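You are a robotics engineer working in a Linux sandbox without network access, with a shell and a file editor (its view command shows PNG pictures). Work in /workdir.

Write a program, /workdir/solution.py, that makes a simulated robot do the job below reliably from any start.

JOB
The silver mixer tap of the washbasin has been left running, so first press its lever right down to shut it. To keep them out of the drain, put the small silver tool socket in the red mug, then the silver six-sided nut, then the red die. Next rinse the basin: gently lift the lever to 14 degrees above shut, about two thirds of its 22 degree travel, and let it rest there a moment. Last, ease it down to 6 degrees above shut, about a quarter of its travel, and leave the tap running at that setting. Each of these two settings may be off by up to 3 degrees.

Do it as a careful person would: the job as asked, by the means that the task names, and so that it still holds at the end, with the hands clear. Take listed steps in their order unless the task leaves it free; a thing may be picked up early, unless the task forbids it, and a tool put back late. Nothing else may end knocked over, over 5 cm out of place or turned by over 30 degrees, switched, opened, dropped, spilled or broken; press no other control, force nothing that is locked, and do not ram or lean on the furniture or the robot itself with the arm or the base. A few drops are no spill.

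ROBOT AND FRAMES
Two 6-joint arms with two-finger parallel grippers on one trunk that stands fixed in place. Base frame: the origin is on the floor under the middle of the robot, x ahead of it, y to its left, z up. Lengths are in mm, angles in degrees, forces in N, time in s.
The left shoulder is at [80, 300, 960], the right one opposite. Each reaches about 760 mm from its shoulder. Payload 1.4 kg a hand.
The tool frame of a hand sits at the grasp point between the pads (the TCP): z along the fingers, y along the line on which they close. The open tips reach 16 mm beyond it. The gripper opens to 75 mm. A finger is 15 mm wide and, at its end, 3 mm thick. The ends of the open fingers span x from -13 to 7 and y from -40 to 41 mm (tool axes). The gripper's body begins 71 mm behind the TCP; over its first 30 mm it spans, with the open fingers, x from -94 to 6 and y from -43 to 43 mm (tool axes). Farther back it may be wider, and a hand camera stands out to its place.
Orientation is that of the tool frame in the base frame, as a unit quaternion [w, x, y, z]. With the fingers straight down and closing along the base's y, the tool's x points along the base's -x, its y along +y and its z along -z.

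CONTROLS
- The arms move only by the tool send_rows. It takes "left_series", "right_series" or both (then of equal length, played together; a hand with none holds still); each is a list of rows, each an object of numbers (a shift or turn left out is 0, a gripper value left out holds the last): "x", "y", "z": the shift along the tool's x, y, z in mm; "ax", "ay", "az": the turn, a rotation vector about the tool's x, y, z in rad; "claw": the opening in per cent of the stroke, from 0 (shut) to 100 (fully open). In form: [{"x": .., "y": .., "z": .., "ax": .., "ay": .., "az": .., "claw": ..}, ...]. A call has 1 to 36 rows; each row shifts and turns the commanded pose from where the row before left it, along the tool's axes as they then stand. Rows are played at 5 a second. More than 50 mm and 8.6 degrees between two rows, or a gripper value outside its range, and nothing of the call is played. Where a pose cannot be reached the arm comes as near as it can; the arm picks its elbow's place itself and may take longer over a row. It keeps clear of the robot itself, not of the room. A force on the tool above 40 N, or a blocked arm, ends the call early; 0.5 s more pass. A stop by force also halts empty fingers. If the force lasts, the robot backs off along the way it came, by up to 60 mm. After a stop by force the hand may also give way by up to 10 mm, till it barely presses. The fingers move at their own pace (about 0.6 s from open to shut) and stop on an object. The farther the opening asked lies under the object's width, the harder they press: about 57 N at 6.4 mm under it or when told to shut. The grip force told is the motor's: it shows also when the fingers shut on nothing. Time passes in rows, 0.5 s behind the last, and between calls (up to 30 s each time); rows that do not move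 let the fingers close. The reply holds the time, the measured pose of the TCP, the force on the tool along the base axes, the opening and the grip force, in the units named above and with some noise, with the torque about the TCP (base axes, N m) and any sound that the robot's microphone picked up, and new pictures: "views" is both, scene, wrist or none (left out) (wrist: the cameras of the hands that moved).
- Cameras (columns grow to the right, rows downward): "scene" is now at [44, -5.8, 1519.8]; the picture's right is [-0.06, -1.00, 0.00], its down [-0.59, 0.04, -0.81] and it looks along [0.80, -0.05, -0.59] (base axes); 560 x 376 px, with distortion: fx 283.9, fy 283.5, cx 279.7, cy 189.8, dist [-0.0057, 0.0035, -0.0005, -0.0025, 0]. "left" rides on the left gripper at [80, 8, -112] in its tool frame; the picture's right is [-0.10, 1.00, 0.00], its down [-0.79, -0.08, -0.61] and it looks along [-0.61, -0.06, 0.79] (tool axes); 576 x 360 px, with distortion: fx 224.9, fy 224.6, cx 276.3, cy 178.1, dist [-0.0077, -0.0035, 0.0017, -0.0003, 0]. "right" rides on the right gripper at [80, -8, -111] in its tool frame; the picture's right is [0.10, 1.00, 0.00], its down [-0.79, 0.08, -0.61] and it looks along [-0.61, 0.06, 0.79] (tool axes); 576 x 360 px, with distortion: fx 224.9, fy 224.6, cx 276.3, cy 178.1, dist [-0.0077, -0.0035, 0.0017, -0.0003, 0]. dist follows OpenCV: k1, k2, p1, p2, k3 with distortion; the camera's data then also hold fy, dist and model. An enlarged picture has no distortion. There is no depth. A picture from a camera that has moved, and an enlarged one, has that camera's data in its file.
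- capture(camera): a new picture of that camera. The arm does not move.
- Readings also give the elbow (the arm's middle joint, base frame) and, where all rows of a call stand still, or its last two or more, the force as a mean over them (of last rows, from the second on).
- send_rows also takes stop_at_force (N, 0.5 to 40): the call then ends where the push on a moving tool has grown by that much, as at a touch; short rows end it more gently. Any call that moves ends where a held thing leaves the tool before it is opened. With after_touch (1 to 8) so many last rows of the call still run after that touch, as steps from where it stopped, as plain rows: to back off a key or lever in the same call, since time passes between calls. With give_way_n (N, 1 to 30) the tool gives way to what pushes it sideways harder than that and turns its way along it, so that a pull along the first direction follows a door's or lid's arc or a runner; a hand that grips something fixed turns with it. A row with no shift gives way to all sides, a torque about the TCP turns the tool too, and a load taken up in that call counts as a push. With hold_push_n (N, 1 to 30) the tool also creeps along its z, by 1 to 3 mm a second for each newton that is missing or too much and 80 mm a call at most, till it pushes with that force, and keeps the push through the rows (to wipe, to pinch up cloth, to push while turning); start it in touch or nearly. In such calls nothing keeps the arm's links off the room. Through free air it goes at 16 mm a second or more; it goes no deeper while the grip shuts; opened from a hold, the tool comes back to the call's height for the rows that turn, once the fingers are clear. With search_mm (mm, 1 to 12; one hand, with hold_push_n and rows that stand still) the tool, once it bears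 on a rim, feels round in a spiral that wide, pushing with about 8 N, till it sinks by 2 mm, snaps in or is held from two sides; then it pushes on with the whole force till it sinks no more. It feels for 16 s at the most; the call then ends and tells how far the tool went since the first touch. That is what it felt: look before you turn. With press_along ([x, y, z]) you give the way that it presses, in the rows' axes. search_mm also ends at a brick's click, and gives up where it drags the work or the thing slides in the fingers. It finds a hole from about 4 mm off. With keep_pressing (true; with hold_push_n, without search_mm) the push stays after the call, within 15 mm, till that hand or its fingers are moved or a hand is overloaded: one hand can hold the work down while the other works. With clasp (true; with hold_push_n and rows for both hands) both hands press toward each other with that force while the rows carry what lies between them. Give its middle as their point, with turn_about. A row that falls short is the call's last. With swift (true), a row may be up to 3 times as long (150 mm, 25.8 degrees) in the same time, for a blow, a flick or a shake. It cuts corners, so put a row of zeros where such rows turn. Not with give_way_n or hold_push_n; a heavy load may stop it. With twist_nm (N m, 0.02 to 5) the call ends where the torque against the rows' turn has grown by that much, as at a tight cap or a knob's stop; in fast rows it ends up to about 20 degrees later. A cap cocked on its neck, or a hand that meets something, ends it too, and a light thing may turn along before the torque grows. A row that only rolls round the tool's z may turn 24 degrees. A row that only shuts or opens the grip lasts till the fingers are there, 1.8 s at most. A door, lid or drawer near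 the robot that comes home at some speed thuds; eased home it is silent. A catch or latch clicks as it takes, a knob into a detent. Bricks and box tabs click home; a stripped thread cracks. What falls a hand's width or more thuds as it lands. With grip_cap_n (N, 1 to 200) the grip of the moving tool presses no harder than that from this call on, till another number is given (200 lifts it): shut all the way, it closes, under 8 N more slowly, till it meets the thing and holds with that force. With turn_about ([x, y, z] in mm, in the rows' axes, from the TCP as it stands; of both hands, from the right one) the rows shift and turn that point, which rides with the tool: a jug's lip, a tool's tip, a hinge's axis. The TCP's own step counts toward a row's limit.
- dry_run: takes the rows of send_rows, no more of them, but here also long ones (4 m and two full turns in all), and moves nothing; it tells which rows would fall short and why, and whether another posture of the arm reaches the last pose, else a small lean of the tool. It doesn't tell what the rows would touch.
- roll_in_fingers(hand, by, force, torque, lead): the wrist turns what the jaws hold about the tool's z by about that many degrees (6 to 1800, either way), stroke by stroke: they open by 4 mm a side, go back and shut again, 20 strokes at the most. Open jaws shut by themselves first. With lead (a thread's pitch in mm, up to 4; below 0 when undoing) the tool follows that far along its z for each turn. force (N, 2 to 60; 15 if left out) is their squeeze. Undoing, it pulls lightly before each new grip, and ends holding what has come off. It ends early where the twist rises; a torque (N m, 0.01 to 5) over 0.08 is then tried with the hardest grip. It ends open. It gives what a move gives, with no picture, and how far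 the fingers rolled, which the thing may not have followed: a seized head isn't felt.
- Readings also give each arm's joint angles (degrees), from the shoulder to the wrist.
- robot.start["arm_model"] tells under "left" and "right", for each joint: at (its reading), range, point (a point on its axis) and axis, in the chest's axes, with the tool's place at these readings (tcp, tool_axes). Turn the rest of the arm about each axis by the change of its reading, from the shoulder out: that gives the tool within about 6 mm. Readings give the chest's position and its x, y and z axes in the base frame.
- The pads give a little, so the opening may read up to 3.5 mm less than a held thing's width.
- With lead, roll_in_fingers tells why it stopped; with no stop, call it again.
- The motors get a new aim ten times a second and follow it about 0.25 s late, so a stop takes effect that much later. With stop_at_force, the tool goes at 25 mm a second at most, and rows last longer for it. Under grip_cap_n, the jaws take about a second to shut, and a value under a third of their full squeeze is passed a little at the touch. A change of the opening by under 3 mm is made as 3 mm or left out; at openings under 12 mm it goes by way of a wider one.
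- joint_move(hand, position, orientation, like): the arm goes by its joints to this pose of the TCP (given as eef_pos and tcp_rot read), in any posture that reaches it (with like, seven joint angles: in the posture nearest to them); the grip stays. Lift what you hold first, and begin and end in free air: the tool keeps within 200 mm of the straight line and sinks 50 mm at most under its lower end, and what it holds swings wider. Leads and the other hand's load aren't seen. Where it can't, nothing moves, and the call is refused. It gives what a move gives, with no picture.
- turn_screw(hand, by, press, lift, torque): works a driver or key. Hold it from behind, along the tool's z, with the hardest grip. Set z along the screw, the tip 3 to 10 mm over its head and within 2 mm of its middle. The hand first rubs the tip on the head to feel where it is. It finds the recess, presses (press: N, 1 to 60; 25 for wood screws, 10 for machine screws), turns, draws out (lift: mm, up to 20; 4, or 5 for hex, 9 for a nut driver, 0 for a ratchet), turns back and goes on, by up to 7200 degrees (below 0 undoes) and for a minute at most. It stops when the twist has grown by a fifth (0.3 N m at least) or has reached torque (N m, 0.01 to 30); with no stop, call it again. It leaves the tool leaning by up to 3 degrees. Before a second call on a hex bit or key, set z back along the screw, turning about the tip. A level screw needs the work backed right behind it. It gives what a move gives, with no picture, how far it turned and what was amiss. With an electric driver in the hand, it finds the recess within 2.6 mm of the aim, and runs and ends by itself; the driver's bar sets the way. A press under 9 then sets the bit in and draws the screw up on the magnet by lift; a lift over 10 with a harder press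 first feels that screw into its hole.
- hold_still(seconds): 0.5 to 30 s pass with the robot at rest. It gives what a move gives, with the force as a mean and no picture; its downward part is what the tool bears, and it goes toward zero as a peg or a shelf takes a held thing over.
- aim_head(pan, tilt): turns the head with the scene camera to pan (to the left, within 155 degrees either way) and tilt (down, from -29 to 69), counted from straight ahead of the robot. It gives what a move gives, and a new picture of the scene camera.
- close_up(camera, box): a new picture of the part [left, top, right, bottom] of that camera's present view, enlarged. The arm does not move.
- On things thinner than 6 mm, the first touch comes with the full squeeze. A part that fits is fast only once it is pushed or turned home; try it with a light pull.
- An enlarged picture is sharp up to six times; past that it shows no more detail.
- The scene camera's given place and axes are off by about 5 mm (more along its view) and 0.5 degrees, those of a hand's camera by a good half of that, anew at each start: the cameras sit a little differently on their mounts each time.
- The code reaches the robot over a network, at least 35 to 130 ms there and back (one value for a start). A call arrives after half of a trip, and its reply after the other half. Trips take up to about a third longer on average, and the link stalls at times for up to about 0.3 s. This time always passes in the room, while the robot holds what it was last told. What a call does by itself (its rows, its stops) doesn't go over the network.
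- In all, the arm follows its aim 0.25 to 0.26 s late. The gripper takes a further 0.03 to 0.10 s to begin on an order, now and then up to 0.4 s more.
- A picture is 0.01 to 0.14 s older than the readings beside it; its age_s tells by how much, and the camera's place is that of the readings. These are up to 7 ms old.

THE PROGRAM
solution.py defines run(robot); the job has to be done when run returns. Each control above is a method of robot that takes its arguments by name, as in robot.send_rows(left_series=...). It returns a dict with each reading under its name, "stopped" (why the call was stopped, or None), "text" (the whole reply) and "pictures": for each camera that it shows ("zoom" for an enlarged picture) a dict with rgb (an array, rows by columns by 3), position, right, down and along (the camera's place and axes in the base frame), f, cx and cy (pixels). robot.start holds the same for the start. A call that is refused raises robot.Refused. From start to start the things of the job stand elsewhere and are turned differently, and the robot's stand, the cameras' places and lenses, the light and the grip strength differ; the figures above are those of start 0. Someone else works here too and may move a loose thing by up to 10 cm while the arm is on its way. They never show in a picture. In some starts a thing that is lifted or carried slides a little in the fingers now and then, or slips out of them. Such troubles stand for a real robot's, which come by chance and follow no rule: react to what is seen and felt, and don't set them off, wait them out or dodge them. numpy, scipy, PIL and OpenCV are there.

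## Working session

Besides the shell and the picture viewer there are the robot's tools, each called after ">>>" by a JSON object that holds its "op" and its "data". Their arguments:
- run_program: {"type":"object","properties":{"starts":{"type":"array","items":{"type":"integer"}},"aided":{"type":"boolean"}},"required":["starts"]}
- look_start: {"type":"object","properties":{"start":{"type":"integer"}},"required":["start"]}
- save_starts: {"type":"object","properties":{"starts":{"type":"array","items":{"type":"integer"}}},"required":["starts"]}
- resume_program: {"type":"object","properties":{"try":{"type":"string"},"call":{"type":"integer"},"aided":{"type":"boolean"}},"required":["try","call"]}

Start 0 reads:
time_s: 0.0
left_eef_pos: [397.1, 297.5, 885.9]
left_tcp_rot: [0.0, 0.005, 1.0, -0.003]
left_ft_force: [0.0, -0.2, -0.2]
left_wrist_torque: [-0.01, -0.01, -0.04]
left_gripper_width: 75.2
left_grasp_force: 0.0
left_joint angles: [0.3, 26.7, 0.0, 93.1, 60.2, 89.6, -0.3]
left_elbow: [199.1, 298.8, 1196.1]
right_eef_pos: [397.0, -299.3, 884.7]
right_tcp_rot: [0.0, -0.003, 1.0, 0.003]
right_ft_force: [0.1, -0.5, -0.5]
right_wrist_torque: [0.01, 0.0, 0.02]
right_gripper_width: 75.2
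right_grasp_force: 0.0
right_joint angles: [0.0, 26.7, 0.0, 93.3, 59.9, 89.7, -0.3]
right_elbow: [198.9, -300.0, 1195.9]
chest position: [-0.1, -0.0, 960.1]
chest axes: [[1.0, 0.0, 0.0], [0.0, 1.0, 0.0], [0.0, 0.0, 1.0]]
head pan, tilt: [-3.7, 36.3]
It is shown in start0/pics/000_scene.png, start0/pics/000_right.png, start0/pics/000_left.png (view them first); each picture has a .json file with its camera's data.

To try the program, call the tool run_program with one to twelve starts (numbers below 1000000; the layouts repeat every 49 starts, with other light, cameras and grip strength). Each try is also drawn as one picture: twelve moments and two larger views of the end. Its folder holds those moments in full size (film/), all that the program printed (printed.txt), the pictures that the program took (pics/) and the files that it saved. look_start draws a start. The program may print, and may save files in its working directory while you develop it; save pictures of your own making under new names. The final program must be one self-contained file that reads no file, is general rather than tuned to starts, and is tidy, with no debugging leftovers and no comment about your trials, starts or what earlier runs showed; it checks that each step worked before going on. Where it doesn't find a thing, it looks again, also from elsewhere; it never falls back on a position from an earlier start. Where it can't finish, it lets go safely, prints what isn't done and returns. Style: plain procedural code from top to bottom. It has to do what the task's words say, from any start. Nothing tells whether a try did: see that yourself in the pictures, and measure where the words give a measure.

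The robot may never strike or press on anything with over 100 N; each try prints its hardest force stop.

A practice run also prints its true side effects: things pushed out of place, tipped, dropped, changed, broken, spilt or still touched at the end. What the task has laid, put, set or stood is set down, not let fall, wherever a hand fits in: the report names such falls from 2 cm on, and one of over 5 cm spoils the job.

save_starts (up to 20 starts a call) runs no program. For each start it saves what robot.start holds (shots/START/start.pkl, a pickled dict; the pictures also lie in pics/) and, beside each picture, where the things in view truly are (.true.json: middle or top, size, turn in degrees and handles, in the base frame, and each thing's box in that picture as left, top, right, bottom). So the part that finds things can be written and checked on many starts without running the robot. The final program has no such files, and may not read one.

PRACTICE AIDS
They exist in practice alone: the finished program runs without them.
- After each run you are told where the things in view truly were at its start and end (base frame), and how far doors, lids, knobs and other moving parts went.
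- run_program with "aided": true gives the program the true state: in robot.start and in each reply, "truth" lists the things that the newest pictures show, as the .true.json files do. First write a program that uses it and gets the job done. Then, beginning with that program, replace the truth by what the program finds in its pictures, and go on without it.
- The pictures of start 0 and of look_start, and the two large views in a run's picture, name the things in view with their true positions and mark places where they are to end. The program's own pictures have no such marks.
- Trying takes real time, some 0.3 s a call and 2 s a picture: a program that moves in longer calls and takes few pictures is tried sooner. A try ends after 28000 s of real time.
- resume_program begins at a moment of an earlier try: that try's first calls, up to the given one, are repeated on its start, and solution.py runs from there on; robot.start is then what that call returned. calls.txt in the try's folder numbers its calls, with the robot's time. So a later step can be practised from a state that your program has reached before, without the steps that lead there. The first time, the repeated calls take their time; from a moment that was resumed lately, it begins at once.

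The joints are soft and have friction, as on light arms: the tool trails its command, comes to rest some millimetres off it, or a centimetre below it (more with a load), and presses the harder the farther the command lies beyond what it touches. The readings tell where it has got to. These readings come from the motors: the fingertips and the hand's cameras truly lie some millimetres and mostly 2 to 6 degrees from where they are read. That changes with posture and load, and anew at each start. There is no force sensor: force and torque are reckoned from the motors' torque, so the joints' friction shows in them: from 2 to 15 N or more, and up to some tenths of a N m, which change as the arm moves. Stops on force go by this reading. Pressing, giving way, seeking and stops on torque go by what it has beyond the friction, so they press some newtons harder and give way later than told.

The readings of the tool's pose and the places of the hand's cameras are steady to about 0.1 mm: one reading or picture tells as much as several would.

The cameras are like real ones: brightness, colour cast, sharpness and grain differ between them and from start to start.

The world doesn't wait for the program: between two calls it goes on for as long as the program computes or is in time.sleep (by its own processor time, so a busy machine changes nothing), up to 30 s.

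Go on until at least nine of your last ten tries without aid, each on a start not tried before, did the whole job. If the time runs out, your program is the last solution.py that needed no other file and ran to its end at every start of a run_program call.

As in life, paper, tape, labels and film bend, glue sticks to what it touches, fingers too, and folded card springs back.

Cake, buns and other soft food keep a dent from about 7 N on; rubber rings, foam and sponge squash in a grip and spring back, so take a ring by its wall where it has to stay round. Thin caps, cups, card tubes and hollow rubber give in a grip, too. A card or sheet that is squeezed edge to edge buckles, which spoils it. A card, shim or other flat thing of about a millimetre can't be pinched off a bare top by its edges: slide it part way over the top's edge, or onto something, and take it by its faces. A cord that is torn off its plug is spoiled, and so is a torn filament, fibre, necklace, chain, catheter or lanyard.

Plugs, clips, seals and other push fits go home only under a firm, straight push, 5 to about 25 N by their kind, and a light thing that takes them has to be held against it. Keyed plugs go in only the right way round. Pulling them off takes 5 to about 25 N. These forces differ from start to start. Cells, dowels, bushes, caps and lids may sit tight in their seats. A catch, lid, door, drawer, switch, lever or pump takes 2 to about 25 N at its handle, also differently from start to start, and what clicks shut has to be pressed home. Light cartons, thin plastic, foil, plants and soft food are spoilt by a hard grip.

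```bash
cd /workdir; ls -laR . | head -50; cat start0/pics/*.json; nproc; free -g; python3 -V; pip list 2>/dev/null
```

```text
.:
total 16
drwxr-xr-x  4 agent agent 4096 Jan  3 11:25 .
drwxr-xr-x 22 root  root  4096 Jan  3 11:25 ..
drwxr-xr-x  2 agent agent 4096 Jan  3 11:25 pics
drwxr-xr-x  3 agent agent 4096 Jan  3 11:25 start0

./pics:
total 8
drwxr-xr-x 2 agent agent 4096 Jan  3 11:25 .
drwxr-xr-x 4 agent agent 4096 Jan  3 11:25 ..

./start0:
total 12
drwxr-xr-x 3 agent agent 4096 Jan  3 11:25 .
drwxr-xr-x 4 agent agent 4096 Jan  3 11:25 ..
drwxr-xr-x 2 agent agent 4096 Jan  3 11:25 pics

./start0/pics:
total 844
drwxr-xr-x 2 agent agent   4096 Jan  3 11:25 .
drwxr-xr-x 3 agent agent   4096 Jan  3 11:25 ..
-rw-r--r-- 1 agent agent    277 Jan  1  1970 000_left.json
-rw-r--r-- 1 agent agent 238617 Jan  1  1970 000_left.png
-rw-r--r-- 1 agent agent    275 Jan  1  1970 000_right.json
-rw-r--r-- 1 agent agent 301699 Jan  1  1970 000_right.png
-rw-r--r-- 1 agent agent    273 Jan  1  1970 000_scene.json
-rw-r--r-- 1 agent agent 295907 Jan  1  1970 000_scene.png
{"position": [316.7, 305.8, 999.3], "right": [0.1084, 0.9941, -0.0063], "down": [0.7861, -0.0818, 0.6127], "along": [0.6086, -0.0714, -0.7903], "f": 224.9, "cx": 276.3, "cy": 178.1, "fy": 224.6, "dist": [-0.0077, -0.0035, 0.0017, -0.0003, 0], "model": "radial", "age_s": 0.028}{"position": [317.1, -308.5, 995.9], "right": [-0.1026, 0.9947, 0.0057], "down": [0.7863, 0.0776, 0.613], "along": [0.6093, 0.0673, -0.7901], "f": 224.9, "cx": 276.3, "cy": 178.1, "fy": 224.6, "dist": [-0.0077, -0.0035, 0.0017, -0.0003, 0], "model": "radial", "age_s": 0.029}{"position": [44.0, -5.8, 1519.8], "right": [-0.0642, -0.9979, 0.0], "down": [-0.591, 0.038, -0.8058], "along": [0.8041, -0.0518, -0.5922], "f": 283.9, "cx": 279.7, "cy": 189.8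, "fy": 283.5, "dist": [-0.0057, 0.0035, -0.0005, -0.0025, 0], "model": "radial", "age_s": 0.024}2
               total        used        free      shared  buff/cache   available
Mem:               3           0           3           0           0           3
Swap:              0           0           0
Python 3.13.15
```

View /workdir/start0/pics/000_scene.png

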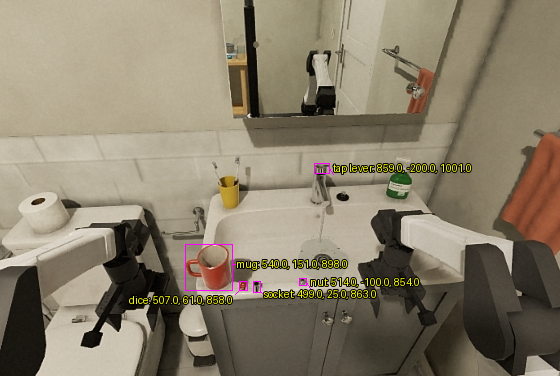

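View /workdir/start0/pics/000_right.png

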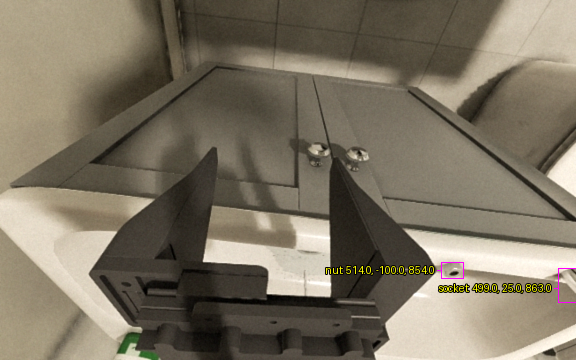

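View /workdir/start0/pics/000_left.png

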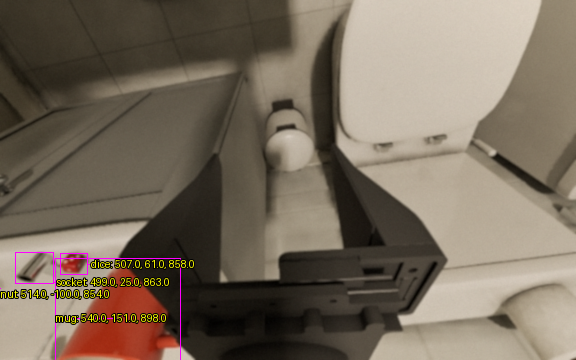

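>>> {"op": "save_starts", "data": {"starts": [0,1,2,3,4,5,6,7,8,9,10,11,12,13,14,15,16,17,18,19]}}

```text
shots/0: start.pkl, pics/000_scene.true.json, pics/000_right.true.json, pics/000_left.true.json
shots/1: start.pkl, pics/000_scene.true.json, pics/000_right.true.json, pics/000_left.true.json
shots/2: start.pkl, pics/000_scene.true.json, pics/000_right.true.json, pics/000_left.true.json
shots/3: start.pkl, pics/000_scene.true.json, pics/000_right.true.json, pics/000_left.true.json
shots/4: start.pkl, pics/000_scene.true.json, pics/000_right.true.json, pics/000_left.true.json
shots/5: start.pkl, pics/000_scene.true.json, pics/000_right.true.json, pics/000_left.true.json
shots/6: start.pkl, pics/000_scene.true.json, pics/000_right.true.json, pics/000_left.true.json
shots/7: start.pkl, pics/000_scene.true.json, pics/000_right.true.json, pics/000_left.true.json
shots/8: start.pkl, pics/000_scene.true.json, pics/000_right.true.json, pics/000_left.true.json
shots/9: start.pkl, pics/000_scene.true.json, pics/000_right.true.json, pics/000_left.true.json
shots/10: start.pkl, pics/000_scene.true.json, pics/000_right.true.json, pics/000_left.true.json
shots/11: start.pkl, pics/000_scene.true.json, pics/000_right.true.json, pics/000_left.true.json
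shots/12: start.pkl, pics/000_scene.true.json, pics/000_right.true.json, pics/000_left.true.json
shots/13: start.pkl, pics/000_scene.true.json, pics/000_right.true.json, pics/000_left.true.json
shots/14: start.pkl, pics/000_scene.true.json, pics/000_right.true.json, pics/000_left.true.json
shots/15: start.pkl, pics/000_scene.true.json, pics/000_right.true.json, pics/000_left.true.json
shots/16: start.pkl, pics/000_scene.true.json, pics/000_right.true.json, pics/000_left.true.json
shots/17: start.pkl, pics/000_scene.true.json, pics/000_right.true.json, pics/000_left.true.json
shots/18: start.pkl, pics/000_scene.true.json, pics/000_right.true.json, pics/000_left.true.json
shots/19: start.pkl, pics/000_scene.true.json, pics/000_right.true.json, pics/000_left.true.json
```

>>> {"op": "look_start", "data": {"start": 1}}

```text
time_s: 0.0
left_eef_pos: [397.5, 301.3, 884.8]
left_tcp_rot: [0.002, 0.003, 1.0, 0.003]
left_ft_force: [-0.6, 0.4, 0.8]
left_wrist_torque: [0.02, -0.01, 0.0]
left_gripper_width: 75.0
left_grasp_force: 0.2
left_joint angles: [0.0, 26.7, 0.0, 93.3, 59.8, 90.4, -0.3]
left_elbow: [198.9, 300.0, 1196.1]
right_eef_pos: [399.5, -303.4, 884.7]
right_tcp_rot: [0.005, 0.0, 1.0, -0.003]
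right_ft_force: [0.3, -0.1, 0.2]
right_wrist_torque: [-0.03, -0.03, 0.02]
right_gripper_width: 75.0
right_grasp_force: 0.1
right_joint angles: [-0.3, 26.8, 0.0, 93.2, 59.4, 90.4, -0.3]
right_elbow: [199.0, -300.9, 1196.0]
chest position: [-0.0, 0.1, 960.1]
chest axes: [[1.0, 0.0, 0.0], [0.0, 1.0, 0.0], [0.0, 0.0, 1.0]]
head pan, tilt: [16.5, 47.4]
pictures: runs/002_start1/pics/000_scene.png, runs/002_start1/pics/000_right.png, runs/002_start1/pics/000_left.png
```

```bash
cd /workdir; cat shots/0/pics/000_scene.true.json; echo; cat shots/1/pics/000_scene.true.json; python3 -c "
import pickle
d=pickle.load(open('shots/0/start.pkl','rb'))
for k,v in d.items():
    if k=='pictures':
        for c,p in v.items(): print(c,{a:(b if a!='rgb' else b.shape) for a,b in p.items()})
    else: print(k,':',v)
"; python3 -c "
import numpy,scipy,cv2,PIL;print(numpy.__version__,scipy.__version__,cv2.__version__,PIL.__version__)"; python3 -c "import matplotlib"; python3 -c "import torch";python3 -c "import sklearn"; which gcc g++ cc
```

```text
{"time_s": 0.0, "things": [{"name": "tap lever", "centre": [859.0, -200.0, 1001.0], "handles": [[811.0, -201.0, 1037.0]], "moves": "turns", "axis": [-0.02, 1.0, 0.0], "pivot": [873.0, -200.0, 985.0], "now": 20.0, "shut_open": [0.0, 22.0], "box": [314, 163, 329, 173]}, {"name": "socket", "centre": [499.0, 25.0, 863.0], "size": [17.0, 17.0, 26.0], "yaw": -17.0, "tilt": 0, "foot_top_z": [850.0, 876.0], "box": [253, 281, 260, 292]}, {"name": "mug", "centre": [540.0, 151.0, 898.0], "size": [117.0, 78.0, 95.0], "yaw": 91.0, "tilt": 0, "foot_top_z": [850.0, 945.0], "handles": [[538.0, 203.0, 904.0]], "box": [185, 244, 232, 290]}, {"name": "nut", "centre": [514.0, -100.0, 854.0], "size": [19.0, 16.0, 8.0], "yaw": -92.0, "tilt": 0, "foot_top_z": [850.0,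 858.0], "box": [299, 278, 306, 285]}, {"name": "dice", "centre": [507.0, 61.0, 858.0], "size": [16.0, 16.0, 16.0], "yaw": 157.0, "tilt": 0, "foot_top_z": [850.0, 866.0], "box": [239, 281, 247, 290]}]}
{"time_s": 0.0, "things": [{"name": "tap lever", "centre": [818.0, -188.0, 1001.0], "handles": [[770.0, -184.0, 1037.0]], "moves": "turns", "axis": [0.08, 1.0, 0.0], "pivot": [832.0, -189.0, 985.0], "now": 20.0, "shut_open": [0.0, 22.0], "box": [401, 132, 419, 143]}, {"name": "socket", "centre": [486.0, 1.0, 863.0], "size": [17.0, 17.0, 26.0], "yaw": 56.0, "tilt": 0, "foot_top_z": [850.0, 876.0], "box": [329, 222, 336, 232]}, {"name": "mug", "centre": [535.0, 194.0, 898.0], "size": [117.0, 78.0, 95.0], "yaw": 86.0, "tilt": 0, "foot_top_z": [850.0, 945.0], "handles": [[539.0, 245.0, 904.0]], "box": [259, 177, 294, 214]}, {"name": "nut", "centre": [468.0, -73.0, 854.0], "size": [19.0, 16.0, 8.0], "yaw": -137.0, "tilt": 0, "foot_top_z": [850.0, 858.0], "box": [353, 237, 360, 243]}, {"name": "dice", "centre": [489.0, 64.0, 858.0], "size": [16.0, 16.0, 16.0], "yaw": 127.0, "tilt": 0, "foot_top_z": [850.0, 866.0], "box": [309, 219, 315, 226]}, {"name": "plug", "centre": [827.0, -289.0, 863.0], "size": [48.0, 48.0, 27.0], "yaw": -94.0, "tilt": 0, "foot_top_z": [850.0, 877.0], "handles": [[827.0, -289.0, 872.0]], "box": [417, 166, 432, 178]}, {"name": "right vanity unit door", "centre": [458.0, -357.0, 461.0], "handles": [[439.0, -187.0, 700.0]], "moves": "turns", "axis": [0.0, 0.0, 1.0], "pivot": [434.0, -552.0, 460.0], "now": 0.0, "shut_open": [0.0, 108.0], "box": [342, 255, 535, 355]}]}stopped : None
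text : time_s: 0.0
left_eef_pos: [397.1, 297.5, 885.9]
left_tcp_rot: [0.0, 0.005, 1.0, -0.003]
left_ft_force: [0.0, -0.2, -0.2]
left_wrist_torque: [-0.01, -0.01, -0.04]
left_gripper_width: 75.2
left_grasp_force: 0.0
left_joint angles: [0.3, 26.7, 0.0, 93.1, 60.2, 89.6, -0.3]
left_elbow: [199.1, 298.8, 1196.1]
right_eef_pos: [397.0, -299.3, 884.7]
right_tcp_rot: [0.0, -0.003, 1.0, 0.003]
right_ft_force: [0.1, -0.5, -0.5]
right_wrist_torque: [0.01, 0.0, 0.02]
right_gripper_width: 75.2
right_grasp_force: 0.0
right_joint angles: [0.0, 26.7, 0.0, 93.3, 59.9, 89.7, -0.3]
right_elbow: [198.9, -300.0, 1195.9]
chest position: [-0.1, -0.0, 960.1]
chest axes: [[1.0, 0.0, 0.0], [0.0, 1.0, 0.0], [0.0, 0.0, 1.0]]
head pan, tilt: [-3.7, 36.3]
time_s : 0.0
left_eef_pos : [397.1, 297.5, 885.9]
left_tcp_rot : [0.0, 0.005, 1.0, -0.003]
left_ft_force : [0.0, -0.2, -0.2]
left_wrist_torque : [-0.01, -0.01, -0.04]
left_gripper_width : 75.2
left_grasp_force : 0.0
left_joint angles : [0.3, 26.7, 0.0, 93.1, 60.2, 89.6, -0.3]
left_elbow : [199.1, 298.8, 1196.1]
right_eef_pos : [397.0, -299.3, 884.7]
right_tcp_rot : [0.0, -0.003, 1.0, 0.003]
right_ft_force : [0.1, -0.5, -0.5]
right_wrist_torque : [0.01, 0.0, 0.02]
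right_gripper_width : 75.2
right_grasp_force : 0.0
right_joint angles : [0.0, 26.7, 0.0, 93.3, 59.9, 89.7, -0.3]
right_elbow : [198.9, -300.0, 1195.9]
chest position : [-0.1, -0.0, 960.1]
chest axes : [[1.0, 0.0, 0.0], [0.0, 1.0, 0.0], [0.0, 0.0, 1.0]]
head pan, tilt : [-3.7, 36.3]
scene {'position': array([  44. ,   -5.8, 1519.8]), 'right': array([-0.0642, -0.9979,  0.    ]), 'down': array([-0.591 ,  0.038 , -0.8058]), 'along': array([ 0.8041, -0.0518, -0.5922]), 'f': 283.9, 'cx': 279.7, 'cy': 189.8, 'fy': 283.5, 'dist': array([-0.0057,  0.0035, -0.0005, -0.0025,  0.    ]), 'model': 'radial', 'age_s': 0.024, 'rgb': (376, 560, 3)}
right {'position': array([ 317.1, -308.5,  995.9]), 'right': array([-0.1026,  0.9947,  0.0057]), 'down': array([0.7863, 0.0776, 0.613 ]), 'along': array([ 0.6093,  0.0673, -0.7901]), 'f': 224.9, 'cx': 276.3, 'cy': 178.1, 'fy': 224.6, 'dist': array([-0.0077, -0.0035,  0.0017, -0.0003,  0.    ]), 'model': 'radial', 'age_s': 0.029, 'rgb': (360, 576, 3)}
left {'position': array([316.7, 305.8, 999.3]), 'right': array([ 0.1084,  0.9941, -0.0063]), 'down': array([ 0.7861, -0.0818,  0.6127]), 'along': array([ 0.6086, -0.0714, -0.7903]), 'f': 224.9, 'cx': 276.3, 'cy': 178.1, 'fy': 224.6, 'dist': array([-0.0077, -0.0035,  0.0017, -0.0003,  0.    ]), 'model': 'radial', 'age_s': 0.028, 'rgb': (360, 576, 3)}
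arm_model : {'left': {'at': [0.32, 26.68, 0.0, 93.09, 60.22, 89.65, -0.3], 'range': [[-148.0, 173.0], [-88.0, 118.0], [0.0, 0.0], [2.0, 175.0], [-88.0, 88.0], [2.0, 178.0], [-118.0, 118.0]], 'point': [[60.0, 300.0, -40.9], [80.0, 299.9, 0.0], [80.0, 299.9, 0.0], [198.5, 299.2, 235.9], [441.0, 297.9, 166.3], [480.5, 297.7, 92.4], [441.0, 297.7, 57.0]], 'axis': [[0.0, 0.0, -1.0], [0.0055, 1.0, 0.0], [0.0, 0.0, 0.0], [0.0055, 1.0, 0.0], [0.0055, 1.0, 0.0], [1.0, -0.0055, 0.0002], [-0.0001, 0.0062, 1.0]], 'slides': [False, False, False, False, False, False, False], 'tcp': [397.0, 297.4, -74.0], 'tool_axes': [[-0.9999, 0.0107, -0.0002], [0.0107, 0.9999, -0.0062], [0.0001, -0.0062, -1.0]]}, 'right': {'at': [-0.01, 26.73, 0.0, 93.32, 59.91, 89.65, -0.3], 'range': [[-148.0, 173.0], [-88.0, 118.0], [0.0, 0.0], [2.0, 175.0], [-88.0, 88.0], [2.0, 178.0], [-118.0, 118.0]], 'point': [[60.0, -300.0, -40.9], [80.0, -300.0, 0.0], [80.0, -300.0, 0.0], [198.7, -300.0, 235.8], [440.9, -300.0, 165.0], [480.4, -300.1, 91.0], [440.9, -299.8, 55.7]], 'axis': [[0.0, 0.0, 1.0], [0.0001, 1.0, 0.0], [0.0, 0.0, 0.0], [0.0001, 1.0, 0.0], [0.0001, 1.0, 0.0], [-1.0, 0.0001, -0.0007], [0.0007, 0.0061, -1.0]], 'slides': [False, False, False, False, False, False, False], 'tcp': [397.0, -299.3, -75.3], 'tool_axes': [[-1.0, -0.0051, -0.0007], [-0.0052, 1.0, 0.0061], [0.0007, 0.0061, -1.0]]}}
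2.3.5 1.16.1 4.12.0 12.3.0Traceback (most recent call last):
  File "<string>", line 1, in <module>
    import matplotlib
ModuleNotFoundError: No module named 'matplotlib'
Traceback (most recent call last):
  File "<string>", line 1, in <module>
    import torch
ModuleNotFoundError: No module named 'torch'
Traceback (most recent call last):
  File "<string>", line 1, in <module>
    import sklearn
ModuleNotFoundError: No module named 'sklearn'
which: no gcc in (/usr/local/sbin:/usr/local/bin:/usr/sbin:/usr/bin:/sbin:/bin)
which: no g++ in (/usr/local/sbin:/usr/local/bin:/usr/sbin:/usr/bin:/sbin:/bin)
which: no cc in (/usr/local/sbin:/usr/local/bin:/usr/sbin:/usr/bin:/sbin:/bin)
```

>>> {"op": "save_starts", "data": {"starts": [20,21,22,23,24,25,26,27,28,29]}}

```text
shots/20: start.pkl, pics/000_scene.true.json, pics/000_right.true.json, pics/000_left.true.json
shots/21: start.pkl, pics/000_scene.true.json, pics/000_right.true.json, pics/000_left.true.json
shots/22: start.pkl, pics/000_scene.true.json, pics/000_right.true.json, pics/000_left.true.json
shots/23: start.pkl, pics/000_scene.true.json, pics/000_right.true.json, pics/000_left.true.json
shots/24: start.pkl, pics/000_scene.true.json, pics/000_right.true.json, pics/000_left.true.json
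shots/25: start.pkl, pics/000_scene.true.json, pics/000_right.true.json, pics/000_left.true.json
shots/26: start.pkl, pics/000_scene.true.json, pics/000_right.true.json, pics/000_left.true.json
shots/27: start.pkl, pics/000_scene.true.json, pics/000_right.true.json, pics/000_left.true.json
shots/28: start.pkl, pics/000_scene.true.json, pics/000_right.true.json, pics/000_left.true.json
shots/29: start.pkl, pics/000_scene.true.json, pics/000_right.true.json, pics/000_left.true.json
```

```bash
cd /workdir; mkdir -p dev; cat > dev/mont.py <<'E'
import pickle,json,numpy as np,cv2
ims=[]
for s in range(30):
    d=pickle.load(open(f'shots/{s}/start.pkl','rb'))
    im=d['pictures']['scene']['rgb'].copy()
    cv2.putText(im,str(s),(5,25),0,0.8,(255,0,0),2)
    ims.append(im)
    t={}
    for c in ['left','right','scene']:
        for th in json.load(open(f'shots/{s}/pics/000_{c}.true.json'))['things']: t[th['name']]=th
    print(s,d['head pan, tilt'],d['chest position'],im.shape,d['pictures']['scene']['f'],d['pictures']['left']['f'])
    for n,th in t.items():
        if n=='tap lever': print('   ',n,th['pivot'],th['handles'],th['axis'],th['now'],th['shut_open'])
        elif 'size' in th: print('   ',n,th['centre'],th['size'],th['yaw'],th['tilt'])
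for k in range(0,30,9):
    sub=ims[k:k+9]
    while len(sub)<9: sub.append(np.zeros_like(ims[0]))
    m=np.vstack([np.hstack(sub[i:i+3]) for i in (0,3,6)])
    cv2.imwrite(f'dev/m{k}.png',m[...,::-1])
E
python3 dev/mont.py
```

```text
0 [-3.7, 36.3] [-0.1, -0.0, 960.1] (376, 560, 3) 283.9 224.9
    tap lever [873.0, -200.0, 985.0] [[811.0, -201.0, 1037.0]] [-0.02, 1.0, 0.0] 20.0 [0.0, 22.0]
    socket [499.0, 25.0, 863.0] [17.0, 17.0, 26.0] -17.0 0
    mug [540.0, 151.0, 898.0] [117.0, 78.0, 95.0] 91.0 0
    nut [514.0, -100.0, 854.0] [19.0, 16.0, 8.0] -92.0 0
    dice [507.0, 61.0, 858.0] [16.0, 16.0, 16.0] 157.0 0
1 [16.5, 47.4] [-0.0, 0.1, 960.1] (376, 560, 3) 252.7 224.9
    tap lever [832.0, -189.0, 985.0] [[770.0, -184.0, 1037.0]] [0.08, 1.0, 0.0] 20.0 [0.0, 22.0]
    socket [486.0, 1.0, 863.0] [17.0, 17.0, 26.0] 56.0 0
    mug [535.0, 194.0, 898.0] [117.0, 78.0, 95.0] 86.0 0
    nut [468.0, -73.0, 854.0] [19.0, 16.0, 8.0] -137.0 0
    dice [489.0, 64.0, 858.0] [16.0, 16.0, 16.0] 127.0 0
    plug [827.0, -289.0, 863.0] [48.0, 48.0, 27.0] -94.0 0
2 [-28.1, 37.6] [-0.0, 0.0, 959.9] (376, 560, 3) 274.9 224.9
    tap lever [730.0, -488.0, 985.0] [[681.0, -449.0, 1037.0]] [0.62, 0.78, 0.0] 20.0 [0.0, 22.0]
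    socket [482.0, -213.0, 863.0] [17.0, 17.0, 26.0] -26.0 0
    mug [700.0, -5.0, 898.0] [117.0, 78.0, 95.0] 51.0 0
    nut [593.0, -90.0, 854.0] [19.0, 16.0, 8.0] -129.0 0
    dice [618.0, -59.0, 858.0] [16.0, 16.0, 16.0] -129.0 0
    plug [670.0, -568.0, 863.0] [48.0, 48.0, 27.0] -129.0 0
3 [-32.3, 44.6] [0.2, -0.0, 960.2] (376, 560, 3) 213.2 224.9
    tap lever [621.0, -575.0, 985.0] [[574.0, -533.0, 1037.0]] [0.66, 0.75, 0.0] 20.0 [0.0, 22.0]
    socket [408.0, -269.0, 863.0] [17.0, 17.0, 26.0] -132.0 0
    mug [615.0, -90.0, 898.0] [117.0, 78.0, 95.0] 48.0 0
    dice [537.0, -134.0, 858.0] [16.0, 16.0, 16.0] -91.0 0
    plug [557.0, -651.0, 863.0] [48.0, 48.0, 27.0] -132.0 0
4 [-5.5, 40.2] [0.0, -0.1, 960.0] (376, 560, 3) 218.7 224.9
    tap lever [860.0, -162.0, 985.0] [[798.0, -165.0, 1037.0]] [-0.04, 1.0, 0.0] 20.0 [0.0, 22.0]
    socket [496.0, -65.0, 863.0] [17.0, 17.0, 26.0] 88.0 0
    mug [520.0, 182.0, 898.0] [117.0, 78.0, 95.0] 93.0 0
    nut [495.0, 47.0, 854.0] [19.0, 16.0, 8.0] -87.0 0
    dice [502.0, 96.0, 858.0] [16.0, 16.0, 16.0] -175.0 0
5 [6.3, 52.3] [0.3, -0.0, 960.1] (376, 560, 3) 232.9 224.9
    tap lever [826.0, -132.0, 985.0] [[764.0, -131.0, 1037.0]] [0.01, 1.0, 0.0] 20.0 [0.0, 22.0]
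    socket [461.0, 28.0, 863.0] [17.0, 17.0, 26.0] 71.0 0
    mug [505.0, 230.0, 898.0] [117.0, 78.0, 95.0] 89.0 0
    nut [474.0, 111.0, 854.0] [19.0, 16.0, 8.0] 165.0 0
    dice [478.0, 145.0, 858.0] [16.0, 16.0, 16.0] 30.0 0
    plug [828.0, -232.0, 863.0] [48.0, 48.0, 27.0] -91.0 0
    soap dispenser [823.0, -442.0, 918.0] [78.0, 50.0, 137.0] -111.0 0
6 [-4.8, 44.3] [-0.1, 0.1, 959.8] (376, 560, 3) 226.3 224.9
    tap lever [844.0, -138.0, 985.0] [[781.0, -140.0, 1037.0]] [-0.03, 1.0, 0.0] 20.0 [0.0, 22.0]
    socket [467.0, 60.0, 863.0] [17.0, 17.0, 26.0] 114.0 0
    mug [508.0, 211.0, 898.0] [117.0, 78.0, 95.0] 92.0 0
    nut [470.0, 111.0, 854.0] [19.0, 16.0, 8.0] 142.0 0
    dice [479.0, -7.0, 858.0] [16.0, 16.0, 16.0] 102.0 0
    toothbrush [824.0, 205.0, 948.0] [190.0, 15.0, 17.0] 120.0 80
7 [-2.9, 40.0] [0.1, 0.1, 960.0] (376, 560, 3) 286.6 224.9
    tap lever [859.0, -109.0, 985.0] [[797.0, -112.0, 1037.0]] [-0.05, 1.0, 0.0] 20.0 [0.0, 22.0]
    socket [489.0, -29.0, 863.0] [17.0, 17.0, 26.0] -100.0 0
    mug [516.0, 232.0, 898.0] [117.0, 78.0, 95.0] 93.0 0
    nut [479.0, 89.0, 854.0] [19.0, 16.0, 8.0] -138.0 0
    dice [496.0, 142.0, 858.0] [16.0, 16.0, 16.0] 105.0 0
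8 [11.7, 46.6] [-0.1, 0.1, 960.1] (376, 560, 3) 287.1 224.9
    tap lever [831.0, -204.0, 985.0] [[769.0, -206.0, 1037.0]] [-0.02, 1.0, 0.0] 20.0 [0.0, 22.0]
    socket [460.0, -57.0, 863.0] [17.0, 17.0, 26.0] 136.0 0
    mug [498.0, 147.0, 898.0] [117.0, 78.0, 95.0] 91.0 0
    nut [471.0, 12.0, 854.0] [19.0, 16.0, 8.0] -89.0 0
    dice [462.0, 64.0, 858.0] [16.0, 16.0, 16.0] -123.0 0
    plug [836.0, -304.0, 863.0] [48.0, 48.0, 27.0] -89.0 0
    toothbrush [814.0, 138.0, 948.0] [190.0, 15.0, 17.0] 120.0 80
9 [-3.9, 45.1] [-0.0, -0.1, 960.0] (376, 560, 3) 221.9 224.9
    tap lever [875.0, -224.0, 985.0] [[813.0, -222.0, 1037.0]] [0.04, 1.0, 0.0] 20.0 [0.0, 22.0]
    socket [517.0, -51.0, 863.0] [17.0, 17.0, 26.0] -67.0 0
    mug [566.0, 148.0, 898.0] [117.0, 78.0, 95.0] 87.0 0
    nut [514.0, 18.0, 854.0] [19.0, 16.0, 8.0] 71.0 0
    dice [526.0, 62.0, 858.0] [16.0, 16.0, 16.0] 30.0 0
10 [16.6, 43.1] [-0.1, -0.0, 960.0] (376, 560, 3) 284.0 224.9
    tap lever [879.0, -157.0, 985.0] [[817.0, -159.0, 1037.0]] [-0.04, 1.0, 0.0] 20.0 [0.0, 22.0]
    socket [515.0, 39.0, 863.0] [17.0, 17.0, 26.0] 35.0 0
    mug [541.0, 190.0, 898.0] [117.0, 78.0, 95.0] 92.0 0
    nut [501.0, -35.0, 854.0] [19.0, 16.0, 8.0] -100.0 0
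    dice [520.0, 110.0, 858.0] [16.0, 16.0, 16.0] -179.0 0
11 [2.3, 39.1] [0.1, 0.0, 960.1] (376, 560, 3) 265.2 224.9
    tap lever [868.0, -247.0, 985.0] [[805.0, -244.0, 1037.0]] [0.06, 1.0, 0.0] 20.0 [0.0, 22.0]
    socket [513.0, -179.0, 863.0] [17.0, 17.0, 26.0] -55.0 0
    mug [563.0, 129.0, 898.0] [117.0, 78.0, 95.0] 87.0 0
    nut [511.0, 3.0, 854.0] [19.0, 16.0, 8.0] 81.0 0
    dice [509.0, -41.0, 858.0] [16.0, 16.0, 16.0] -58.0 0
12 [-6.2, 50.6] [0.1, -0.1, 960.0] (376, 560, 3) 232.7 224.9
    tap lever [843.0, -237.0, 985.0] [[781.0, -231.0, 1037.0]] [0.09, 1.0, 0.0] 20.0 [0.0, 22.0]
    socket [498.0, -67.0, 863.0] [17.0, 17.0, 26.0] -32.0 0
    mug [551.0, 149.0, 898.0] [117.0, 78.0, 95.0] 85.0 0
    nut [495.0, -20.0, 854.0] [19.0, 16.0, 8.0] -138.0 0
    dice [502.0, 30.0, 858.0] [16.0, 16.0, 16.0] -70.0 0
    plug [837.0, -337.0, 863.0] [48.0, 48.0, 27.0] -95.0 0
13 [10.5, 56.1] [-0.0, 0.1, 960.0] (376, 560, 3) 223.8 224.9
    tap lever [835.0, -154.0, 985.0] [[773.0, -149.0, 1037.0]] [0.08, 1.0, 0.0] 20.0 [0.0, 22.0]
    socket [492.0, 23.0, 863.0] [17.0, 17.0, 26.0] 119.0 0
    mug [542.0, 231.0, 898.0] [117.0, 78.0, 95.0] 85.0 0
    nut [486.0, 108.0, 854.0] [19.0, 16.0, 8.0] -174.0 0
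    dice [504.0, 150.0, 858.0] [16.0, 16.0, 16.0] 36.0 0
    plug [830.0, -254.0, 863.0] [48.0, 48.0, 27.0] -95.0 0
    soap dispenser [809.0, -463.0, 918.0] [78.0, 50.0, 137.0] -115.0 0
14 [9.7, 46.9] [-0.1, -0.1, 959.9] (376, 560, 3) 240.2 224.9
    tap lever [855.0, -107.0, 985.0] [[793.0, -114.0, 1037.0]] [-0.11, 0.99, 0.0] 20.0 [0.0, 22.0]
    socket [483.0, -52.0, 863.0] [17.0, 17.0, 26.0] 180.0 0
    mug [491.0, 212.0, 898.0] [117.0, 78.0, 95.0] 97.0 0
    nut [470.0, 51.0, 854.0] [19.0, 16.0, 8.0] -48.0 0
    dice [475.0, 128.0, 858.0] [16.0, 16.0, 16.0] 67.0 0
    toothbrush [806.0, 233.0, 948.0] [190.0, 15.0, 17.0] 125.0 80
    plastic cup [818.0, 211.0, 900.0] [74.0, 72.0, 100.0] -83.0 0
15 [6.6, 50.3] [0.1, 0.0, 959.9] (376, 560, 3) 272.7 224.9
    tap lever [848.0, -168.0, 985.0] [[786.0, -171.0, 1037.0]] [-0.06, 1.0, 0.0] 20.0 [0.0, 22.0]
    socket [473.0, -125.0, 863.0] [17.0, 17.0, 26.0] 33.0 0
    mug [503.0, 172.0, 898.0] [117.0, 78.0, 95.0] 93.0 0
    nut [475.0, -40.0, 854.0] [19.0, 16.0, 8.0] 146.0 0
    dice [481.0, 89.0, 858.0] [16.0, 16.0, 16.0] 175.0 0
    toothbrush [820.0, 174.0, 948.0] [190.0, 15.0, 17.0] 122.0 80
16 [-17.0, 52.4] [0.3, -0.1, 960.1] (376, 560, 3) 232.6 224.9
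    tap lever [620.0, -604.0, 985.0] [[572.0, -565.0, 1037.0]] [0.63, 0.78, 0.0] 20.0 [0.0, 22.0]
    socket [445.0, -245.0, 863.0] [17.0, 17.0, 26.0] -102.0 0
    mug [594.0, -121.0, 898.0] [117.0, 78.0, 95.0] 51.0 0
    nut [479.0, -199.0, 854.0] [19.0, 16.0, 8.0] 151.0 0
    dice [512.0, -174.0, 858.0] [16.0, 16.0, 16.0] -129.0 0
    plastic cup [822.0, -356.0, 900.0] [74.0, 72.0, 100.0] -129.0 0
    toothbrush [829.0, -332.0, 948.0] [190.0, 15.0, 17.0] 79.0 80
17 [-0.8, 47.3] [0.0, -0.1, 960.1] (376, 560, 3) 246.6 224.9
    tap lever [860.0, -236.0, 985.0] [[798.0, -235.0, 1037.0]] [0.02, 1.0, 0.0] 20.0 [0.0, 22.0]
    socket [491.0, -63.0, 863.0] [17.0, 17.0, 26.0] 41.0 0
    mug [540.0, 128.0, 898.0] [117.0, 78.0, 95.0] 89.0 0
    nut [493.0, -8.0, 854.0] [19.0, 16.0, 8.0] -179.0 0
    dice [517.0, 42.0, 858.0] [16.0, 16.0, 16.0] -146.0 0
18 [13.8, 49.6] [0.1, 0.0, 960.1] (376, 560, 3) 258.0 224.9
    tap lever [867.0, -193.0, 985.0] [[805.0, -191.0, 1037.0]] [0.04, 1.0, 0.0] 20.0 [0.0, 22.0]
    socket [502.0, -33.0, 863.0] [17.0, 17.0, 26.0] 30.0 0
    mug [557.0, 178.0, 898.0] [117.0, 78.0, 95.0] 88.0 0
    nut [507.0, 44.0, 854.0] [19.0, 16.0, 8.0] 105.0 0
    dice [523.0, 86.0, 858.0] [16.0, 16.0, 16.0] -92.0 0
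19 [11.3, 44.9] [-0.1, -0.2, 959.9] (376, 560, 3) 290.5 224.9
    tap lever [865.0, -103.0, 985.0] [[803.0, -107.0, 1037.0]] [-0.07, 1.0, 0.0] 20.0 [0.0, 22.0]
    socket [491.0, 36.0, 863.0] [17.0, 17.0, 26.0] 75.0 0
    mug [516.0, 233.0, 898.0] [117.0, 78.0, 95.0] 94.0 0
    nut [495.0, 97.0, 854.0] [19.0, 16.0, 8.0] -86.0 0
    dice [501.0, 153.0, 858.0] [16.0, 16.0, 16.0] 4.0 0
20 [22.7, 44.1] [0.1, -0.0, 960.0] (376, 560, 3) 234.5 224.9
    tap lever [865.0, -118.0, 985.0] [[803.0, -121.0, 1037.0]] [-0.05, 1.0, 0.0] 20.0 [0.0, 22.0]
    socket [490.0, -12.0, 863.0] [17.0, 17.0, 26.0] -23.0 0
    mug [522.0, 224.0, 898.0] [117.0, 78.0, 95.0] 93.0 0
    nut [499.0, 89.0, 854.0] [19.0, 16.0, 8.0] -87.0 0
    dice [488.0, 138.0, 858.0] [16.0, 16.0, 16.0] -131.0 0
    toothbrush [838.0, 224.0, 948.0] [190.0, 15.0, 17.0] 121.0 80
21 [-2.4, 42.1] [-0.1, 0.0, 959.9] (376, 560, 3) 260.8 224.9
    tap lever [823.0, -254.0, 985.0] [[761.0, -250.0, 1037.0]] [0.06, 1.0, 0.0] 20.0 [0.0, 22.0]
    socket [467.0, -85.0, 863.0] [17.0, 17.0, 26.0] -114.0 0
    mug [522.0, 125.0, 898.0] [117.0, 78.0, 95.0] 86.0 0
    nut [471.0, 0.0, 854.0] [19.0, 16.0, 8.0] -57.0 0
    dice [471.0, -33.0, 858.0] [16.0, 16.0, 16.0] 89.0 0
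    plug [820.0, -354.0, 863.0] [48.0, 48.0, 27.0] -94.0 0
22 [-2.3, 49.7] [0.0, -0.0, 959.9] (376, 560, 3) 257.7 224.9
    tap lever [827.0, -298.0, 985.0] [[766.0, -291.0, 1037.0]] [0.11, 0.99, 0.0] 20.0 [0.0, 22.0]
    socket [486.0, -75.0, 863.0] [17.0, 17.0, 26.0] -171.0 0
    mug [543.0, 94.0, 898.0] [117.0, 78.0, 95.0] 84.0 0
    nut [478.0, -122.0, 854.0] [19.0, 16.0, 8.0] -122.0 0
    dice [482.0, -39.0, 858.0] [16.0, 16.0, 16.0] -105.0 0
    plug [820.0, -398.0, 863.0] [48.0, 48.0, 27.0] -96.0 0
23 [15.5, 49.7] [0.2, -0.1, 959.9] (376, 560, 3) 285.6 224.9
    tap lever [850.0, -97.0, 985.0] [[789.0, -104.0, 1037.0]] [-0.12, 0.99, 0.0] 20.0 [0.0, 22.0]
    socket [466.0, -13.0, 863.0] [17.0, 17.0, 26.0] -87.0 0
    mug [485.0, 221.0, 898.0] [117.0, 78.0, 95.0] 97.0 0
    nut [462.0, 23.0, 854.0] [19.0, 16.0, 8.0] 60.0 0
    dice [466.0, 124.0, 858.0] [16.0, 16.0, 16.0] -83.0 0
24 [10.2, 44.9] [-0.1, 0.1, 960.2] (376, 560, 3) 278.8 224.9
    tap lever [864.0, -260.0, 985.0] [[801.0, -257.0, 1037.0]] [0.05, 1.0, 0.0] 20.0 [0.0, 22.0]
    socket [514.0, -22.0, 863.0] [17.0, 17.0, 26.0] -163.0 0
    mug [557.0, 115.0, 898.0] [117.0, 78.0, 95.0] 87.0 0
    nut [515.0, -94.0, 854.0] [19.0, 16.0, 8.0] 152.0 0
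    dice [522.0, 23.0, 858.0] [16.0, 16.0, 16.0] -93.0 0
25 [-13.6, 50.6] [0.1, -0.2, 960.1] (376, 560, 3) 229.7 224.9
    tap lever [869.0, -184.0, 985.0] [[806.0, -184.0, 1037.0]] [0.01, 1.0, 0.0] 20.0 [0.0, 22.0]
    socket [507.0, 12.0, 863.0] [17.0, 17.0, 26.0] 10.0 0
    mug [545.0, 176.0, 898.0] [117.0, 78.0, 95.0] 90.0 0
    nut [515.0, 43.0, 854.0] [19.0, 16.0, 8.0] -90.0 0
    dice [504.0, 74.0, 858.0] [16.0, 16.0, 16.0] 176.0 0
26 [10.6, 45.4] [0.0, -0.0, 960.1] (376, 560, 3) 268.6 224.9
    tap lever [851.0, -256.0, 985.0] [[788.0, -255.0, 1037.0]] [0.02, 1.0, 0.0] 20.0 [0.0, 22.0]
    socket [482.0, -152.0, 863.0] [17.0, 17.0, 26.0] -89.0 0
    mug [532.0, 108.0, 898.0] [117.0, 78.0, 95.0] 89.0 0
    nut [494.0, -59.0, 854.0] [19.0, 16.0, 8.0] -157.0 0
    dice [492.0, 27.0, 858.0] [16.0, 16.0, 16.0] 117.0 0
27 [6.2, 38.8] [-0.1, -0.1, 959.9] (376, 560, 3) 274.4 224.9
    tap lever [846.0, -213.0, 985.0] [[784.0, -209.0, 1037.0]] [0.07, 1.0, 0.0] 20.0 [0.0, 22.0]
    socket [498.0, -35.0, 863.0] [17.0, 17.0, 26.0] -110.0 0
    mug [548.0, 168.0, 898.0] [117.0, 78.0, 95.0] 86.0 0
    nut [506.0, 7.0, 854.0] [19.0, 16.0, 8.0] 174.0 0
    dice [511.0, 77.0, 858.0] [16.0, 16.0, 16.0] -94.0 0
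    plug [841.0, -313.0, 863.0] [48.0, 48.0, 27.0] -94.0 0
28 [-10.4, 36.5] [0.2, -0.1, 959.8] (376, 560, 3) 217.9 224.9
    tap lever [857.0, -334.0, 985.0] [[795.0, -328.0, 1037.0]] [0.1, 1.0, 0.0] 20.0 [0.0, 22.0]
    socket [506.0, -148.0, 863.0] [17.0, 17.0, 26.0] 166.0 0
    mug [567.0, 55.0, 898.0] [117.0, 78.0, 95.0] 84.0 0
    nut [525.0, -76.0, 854.0] [19.0, 16.0, 8.0] -96.0 0
    dice [529.0, -36.0, 858.0] [16.0, 16.0, 16.0] -96.0 0
29 [-18.6, 42.9] [0.1, -0.1, 960.1] (376, 560, 3) 272.8 224.9
    tap lever [861.0, -300.0, 985.0] [[800.0, -294.0, 1037.0]] [0.09, 1.0, 0.0] 20.0 [0.0, 22.0]
    socket [524.0, -79.0, 863.0] [17.0, 17.0, 26.0] -95.0 0
    mug [569.0, 86.0, 898.0] [117.0, 78.0, 95.0] 85.0 0
    nut [527.0, -44.0, 854.0] [19.0, 16.0, 8.0] -95.0 0
    dice [521.0, -10.0, 858.0] [16.0, 16.0, 16.0] 12.0 0
```

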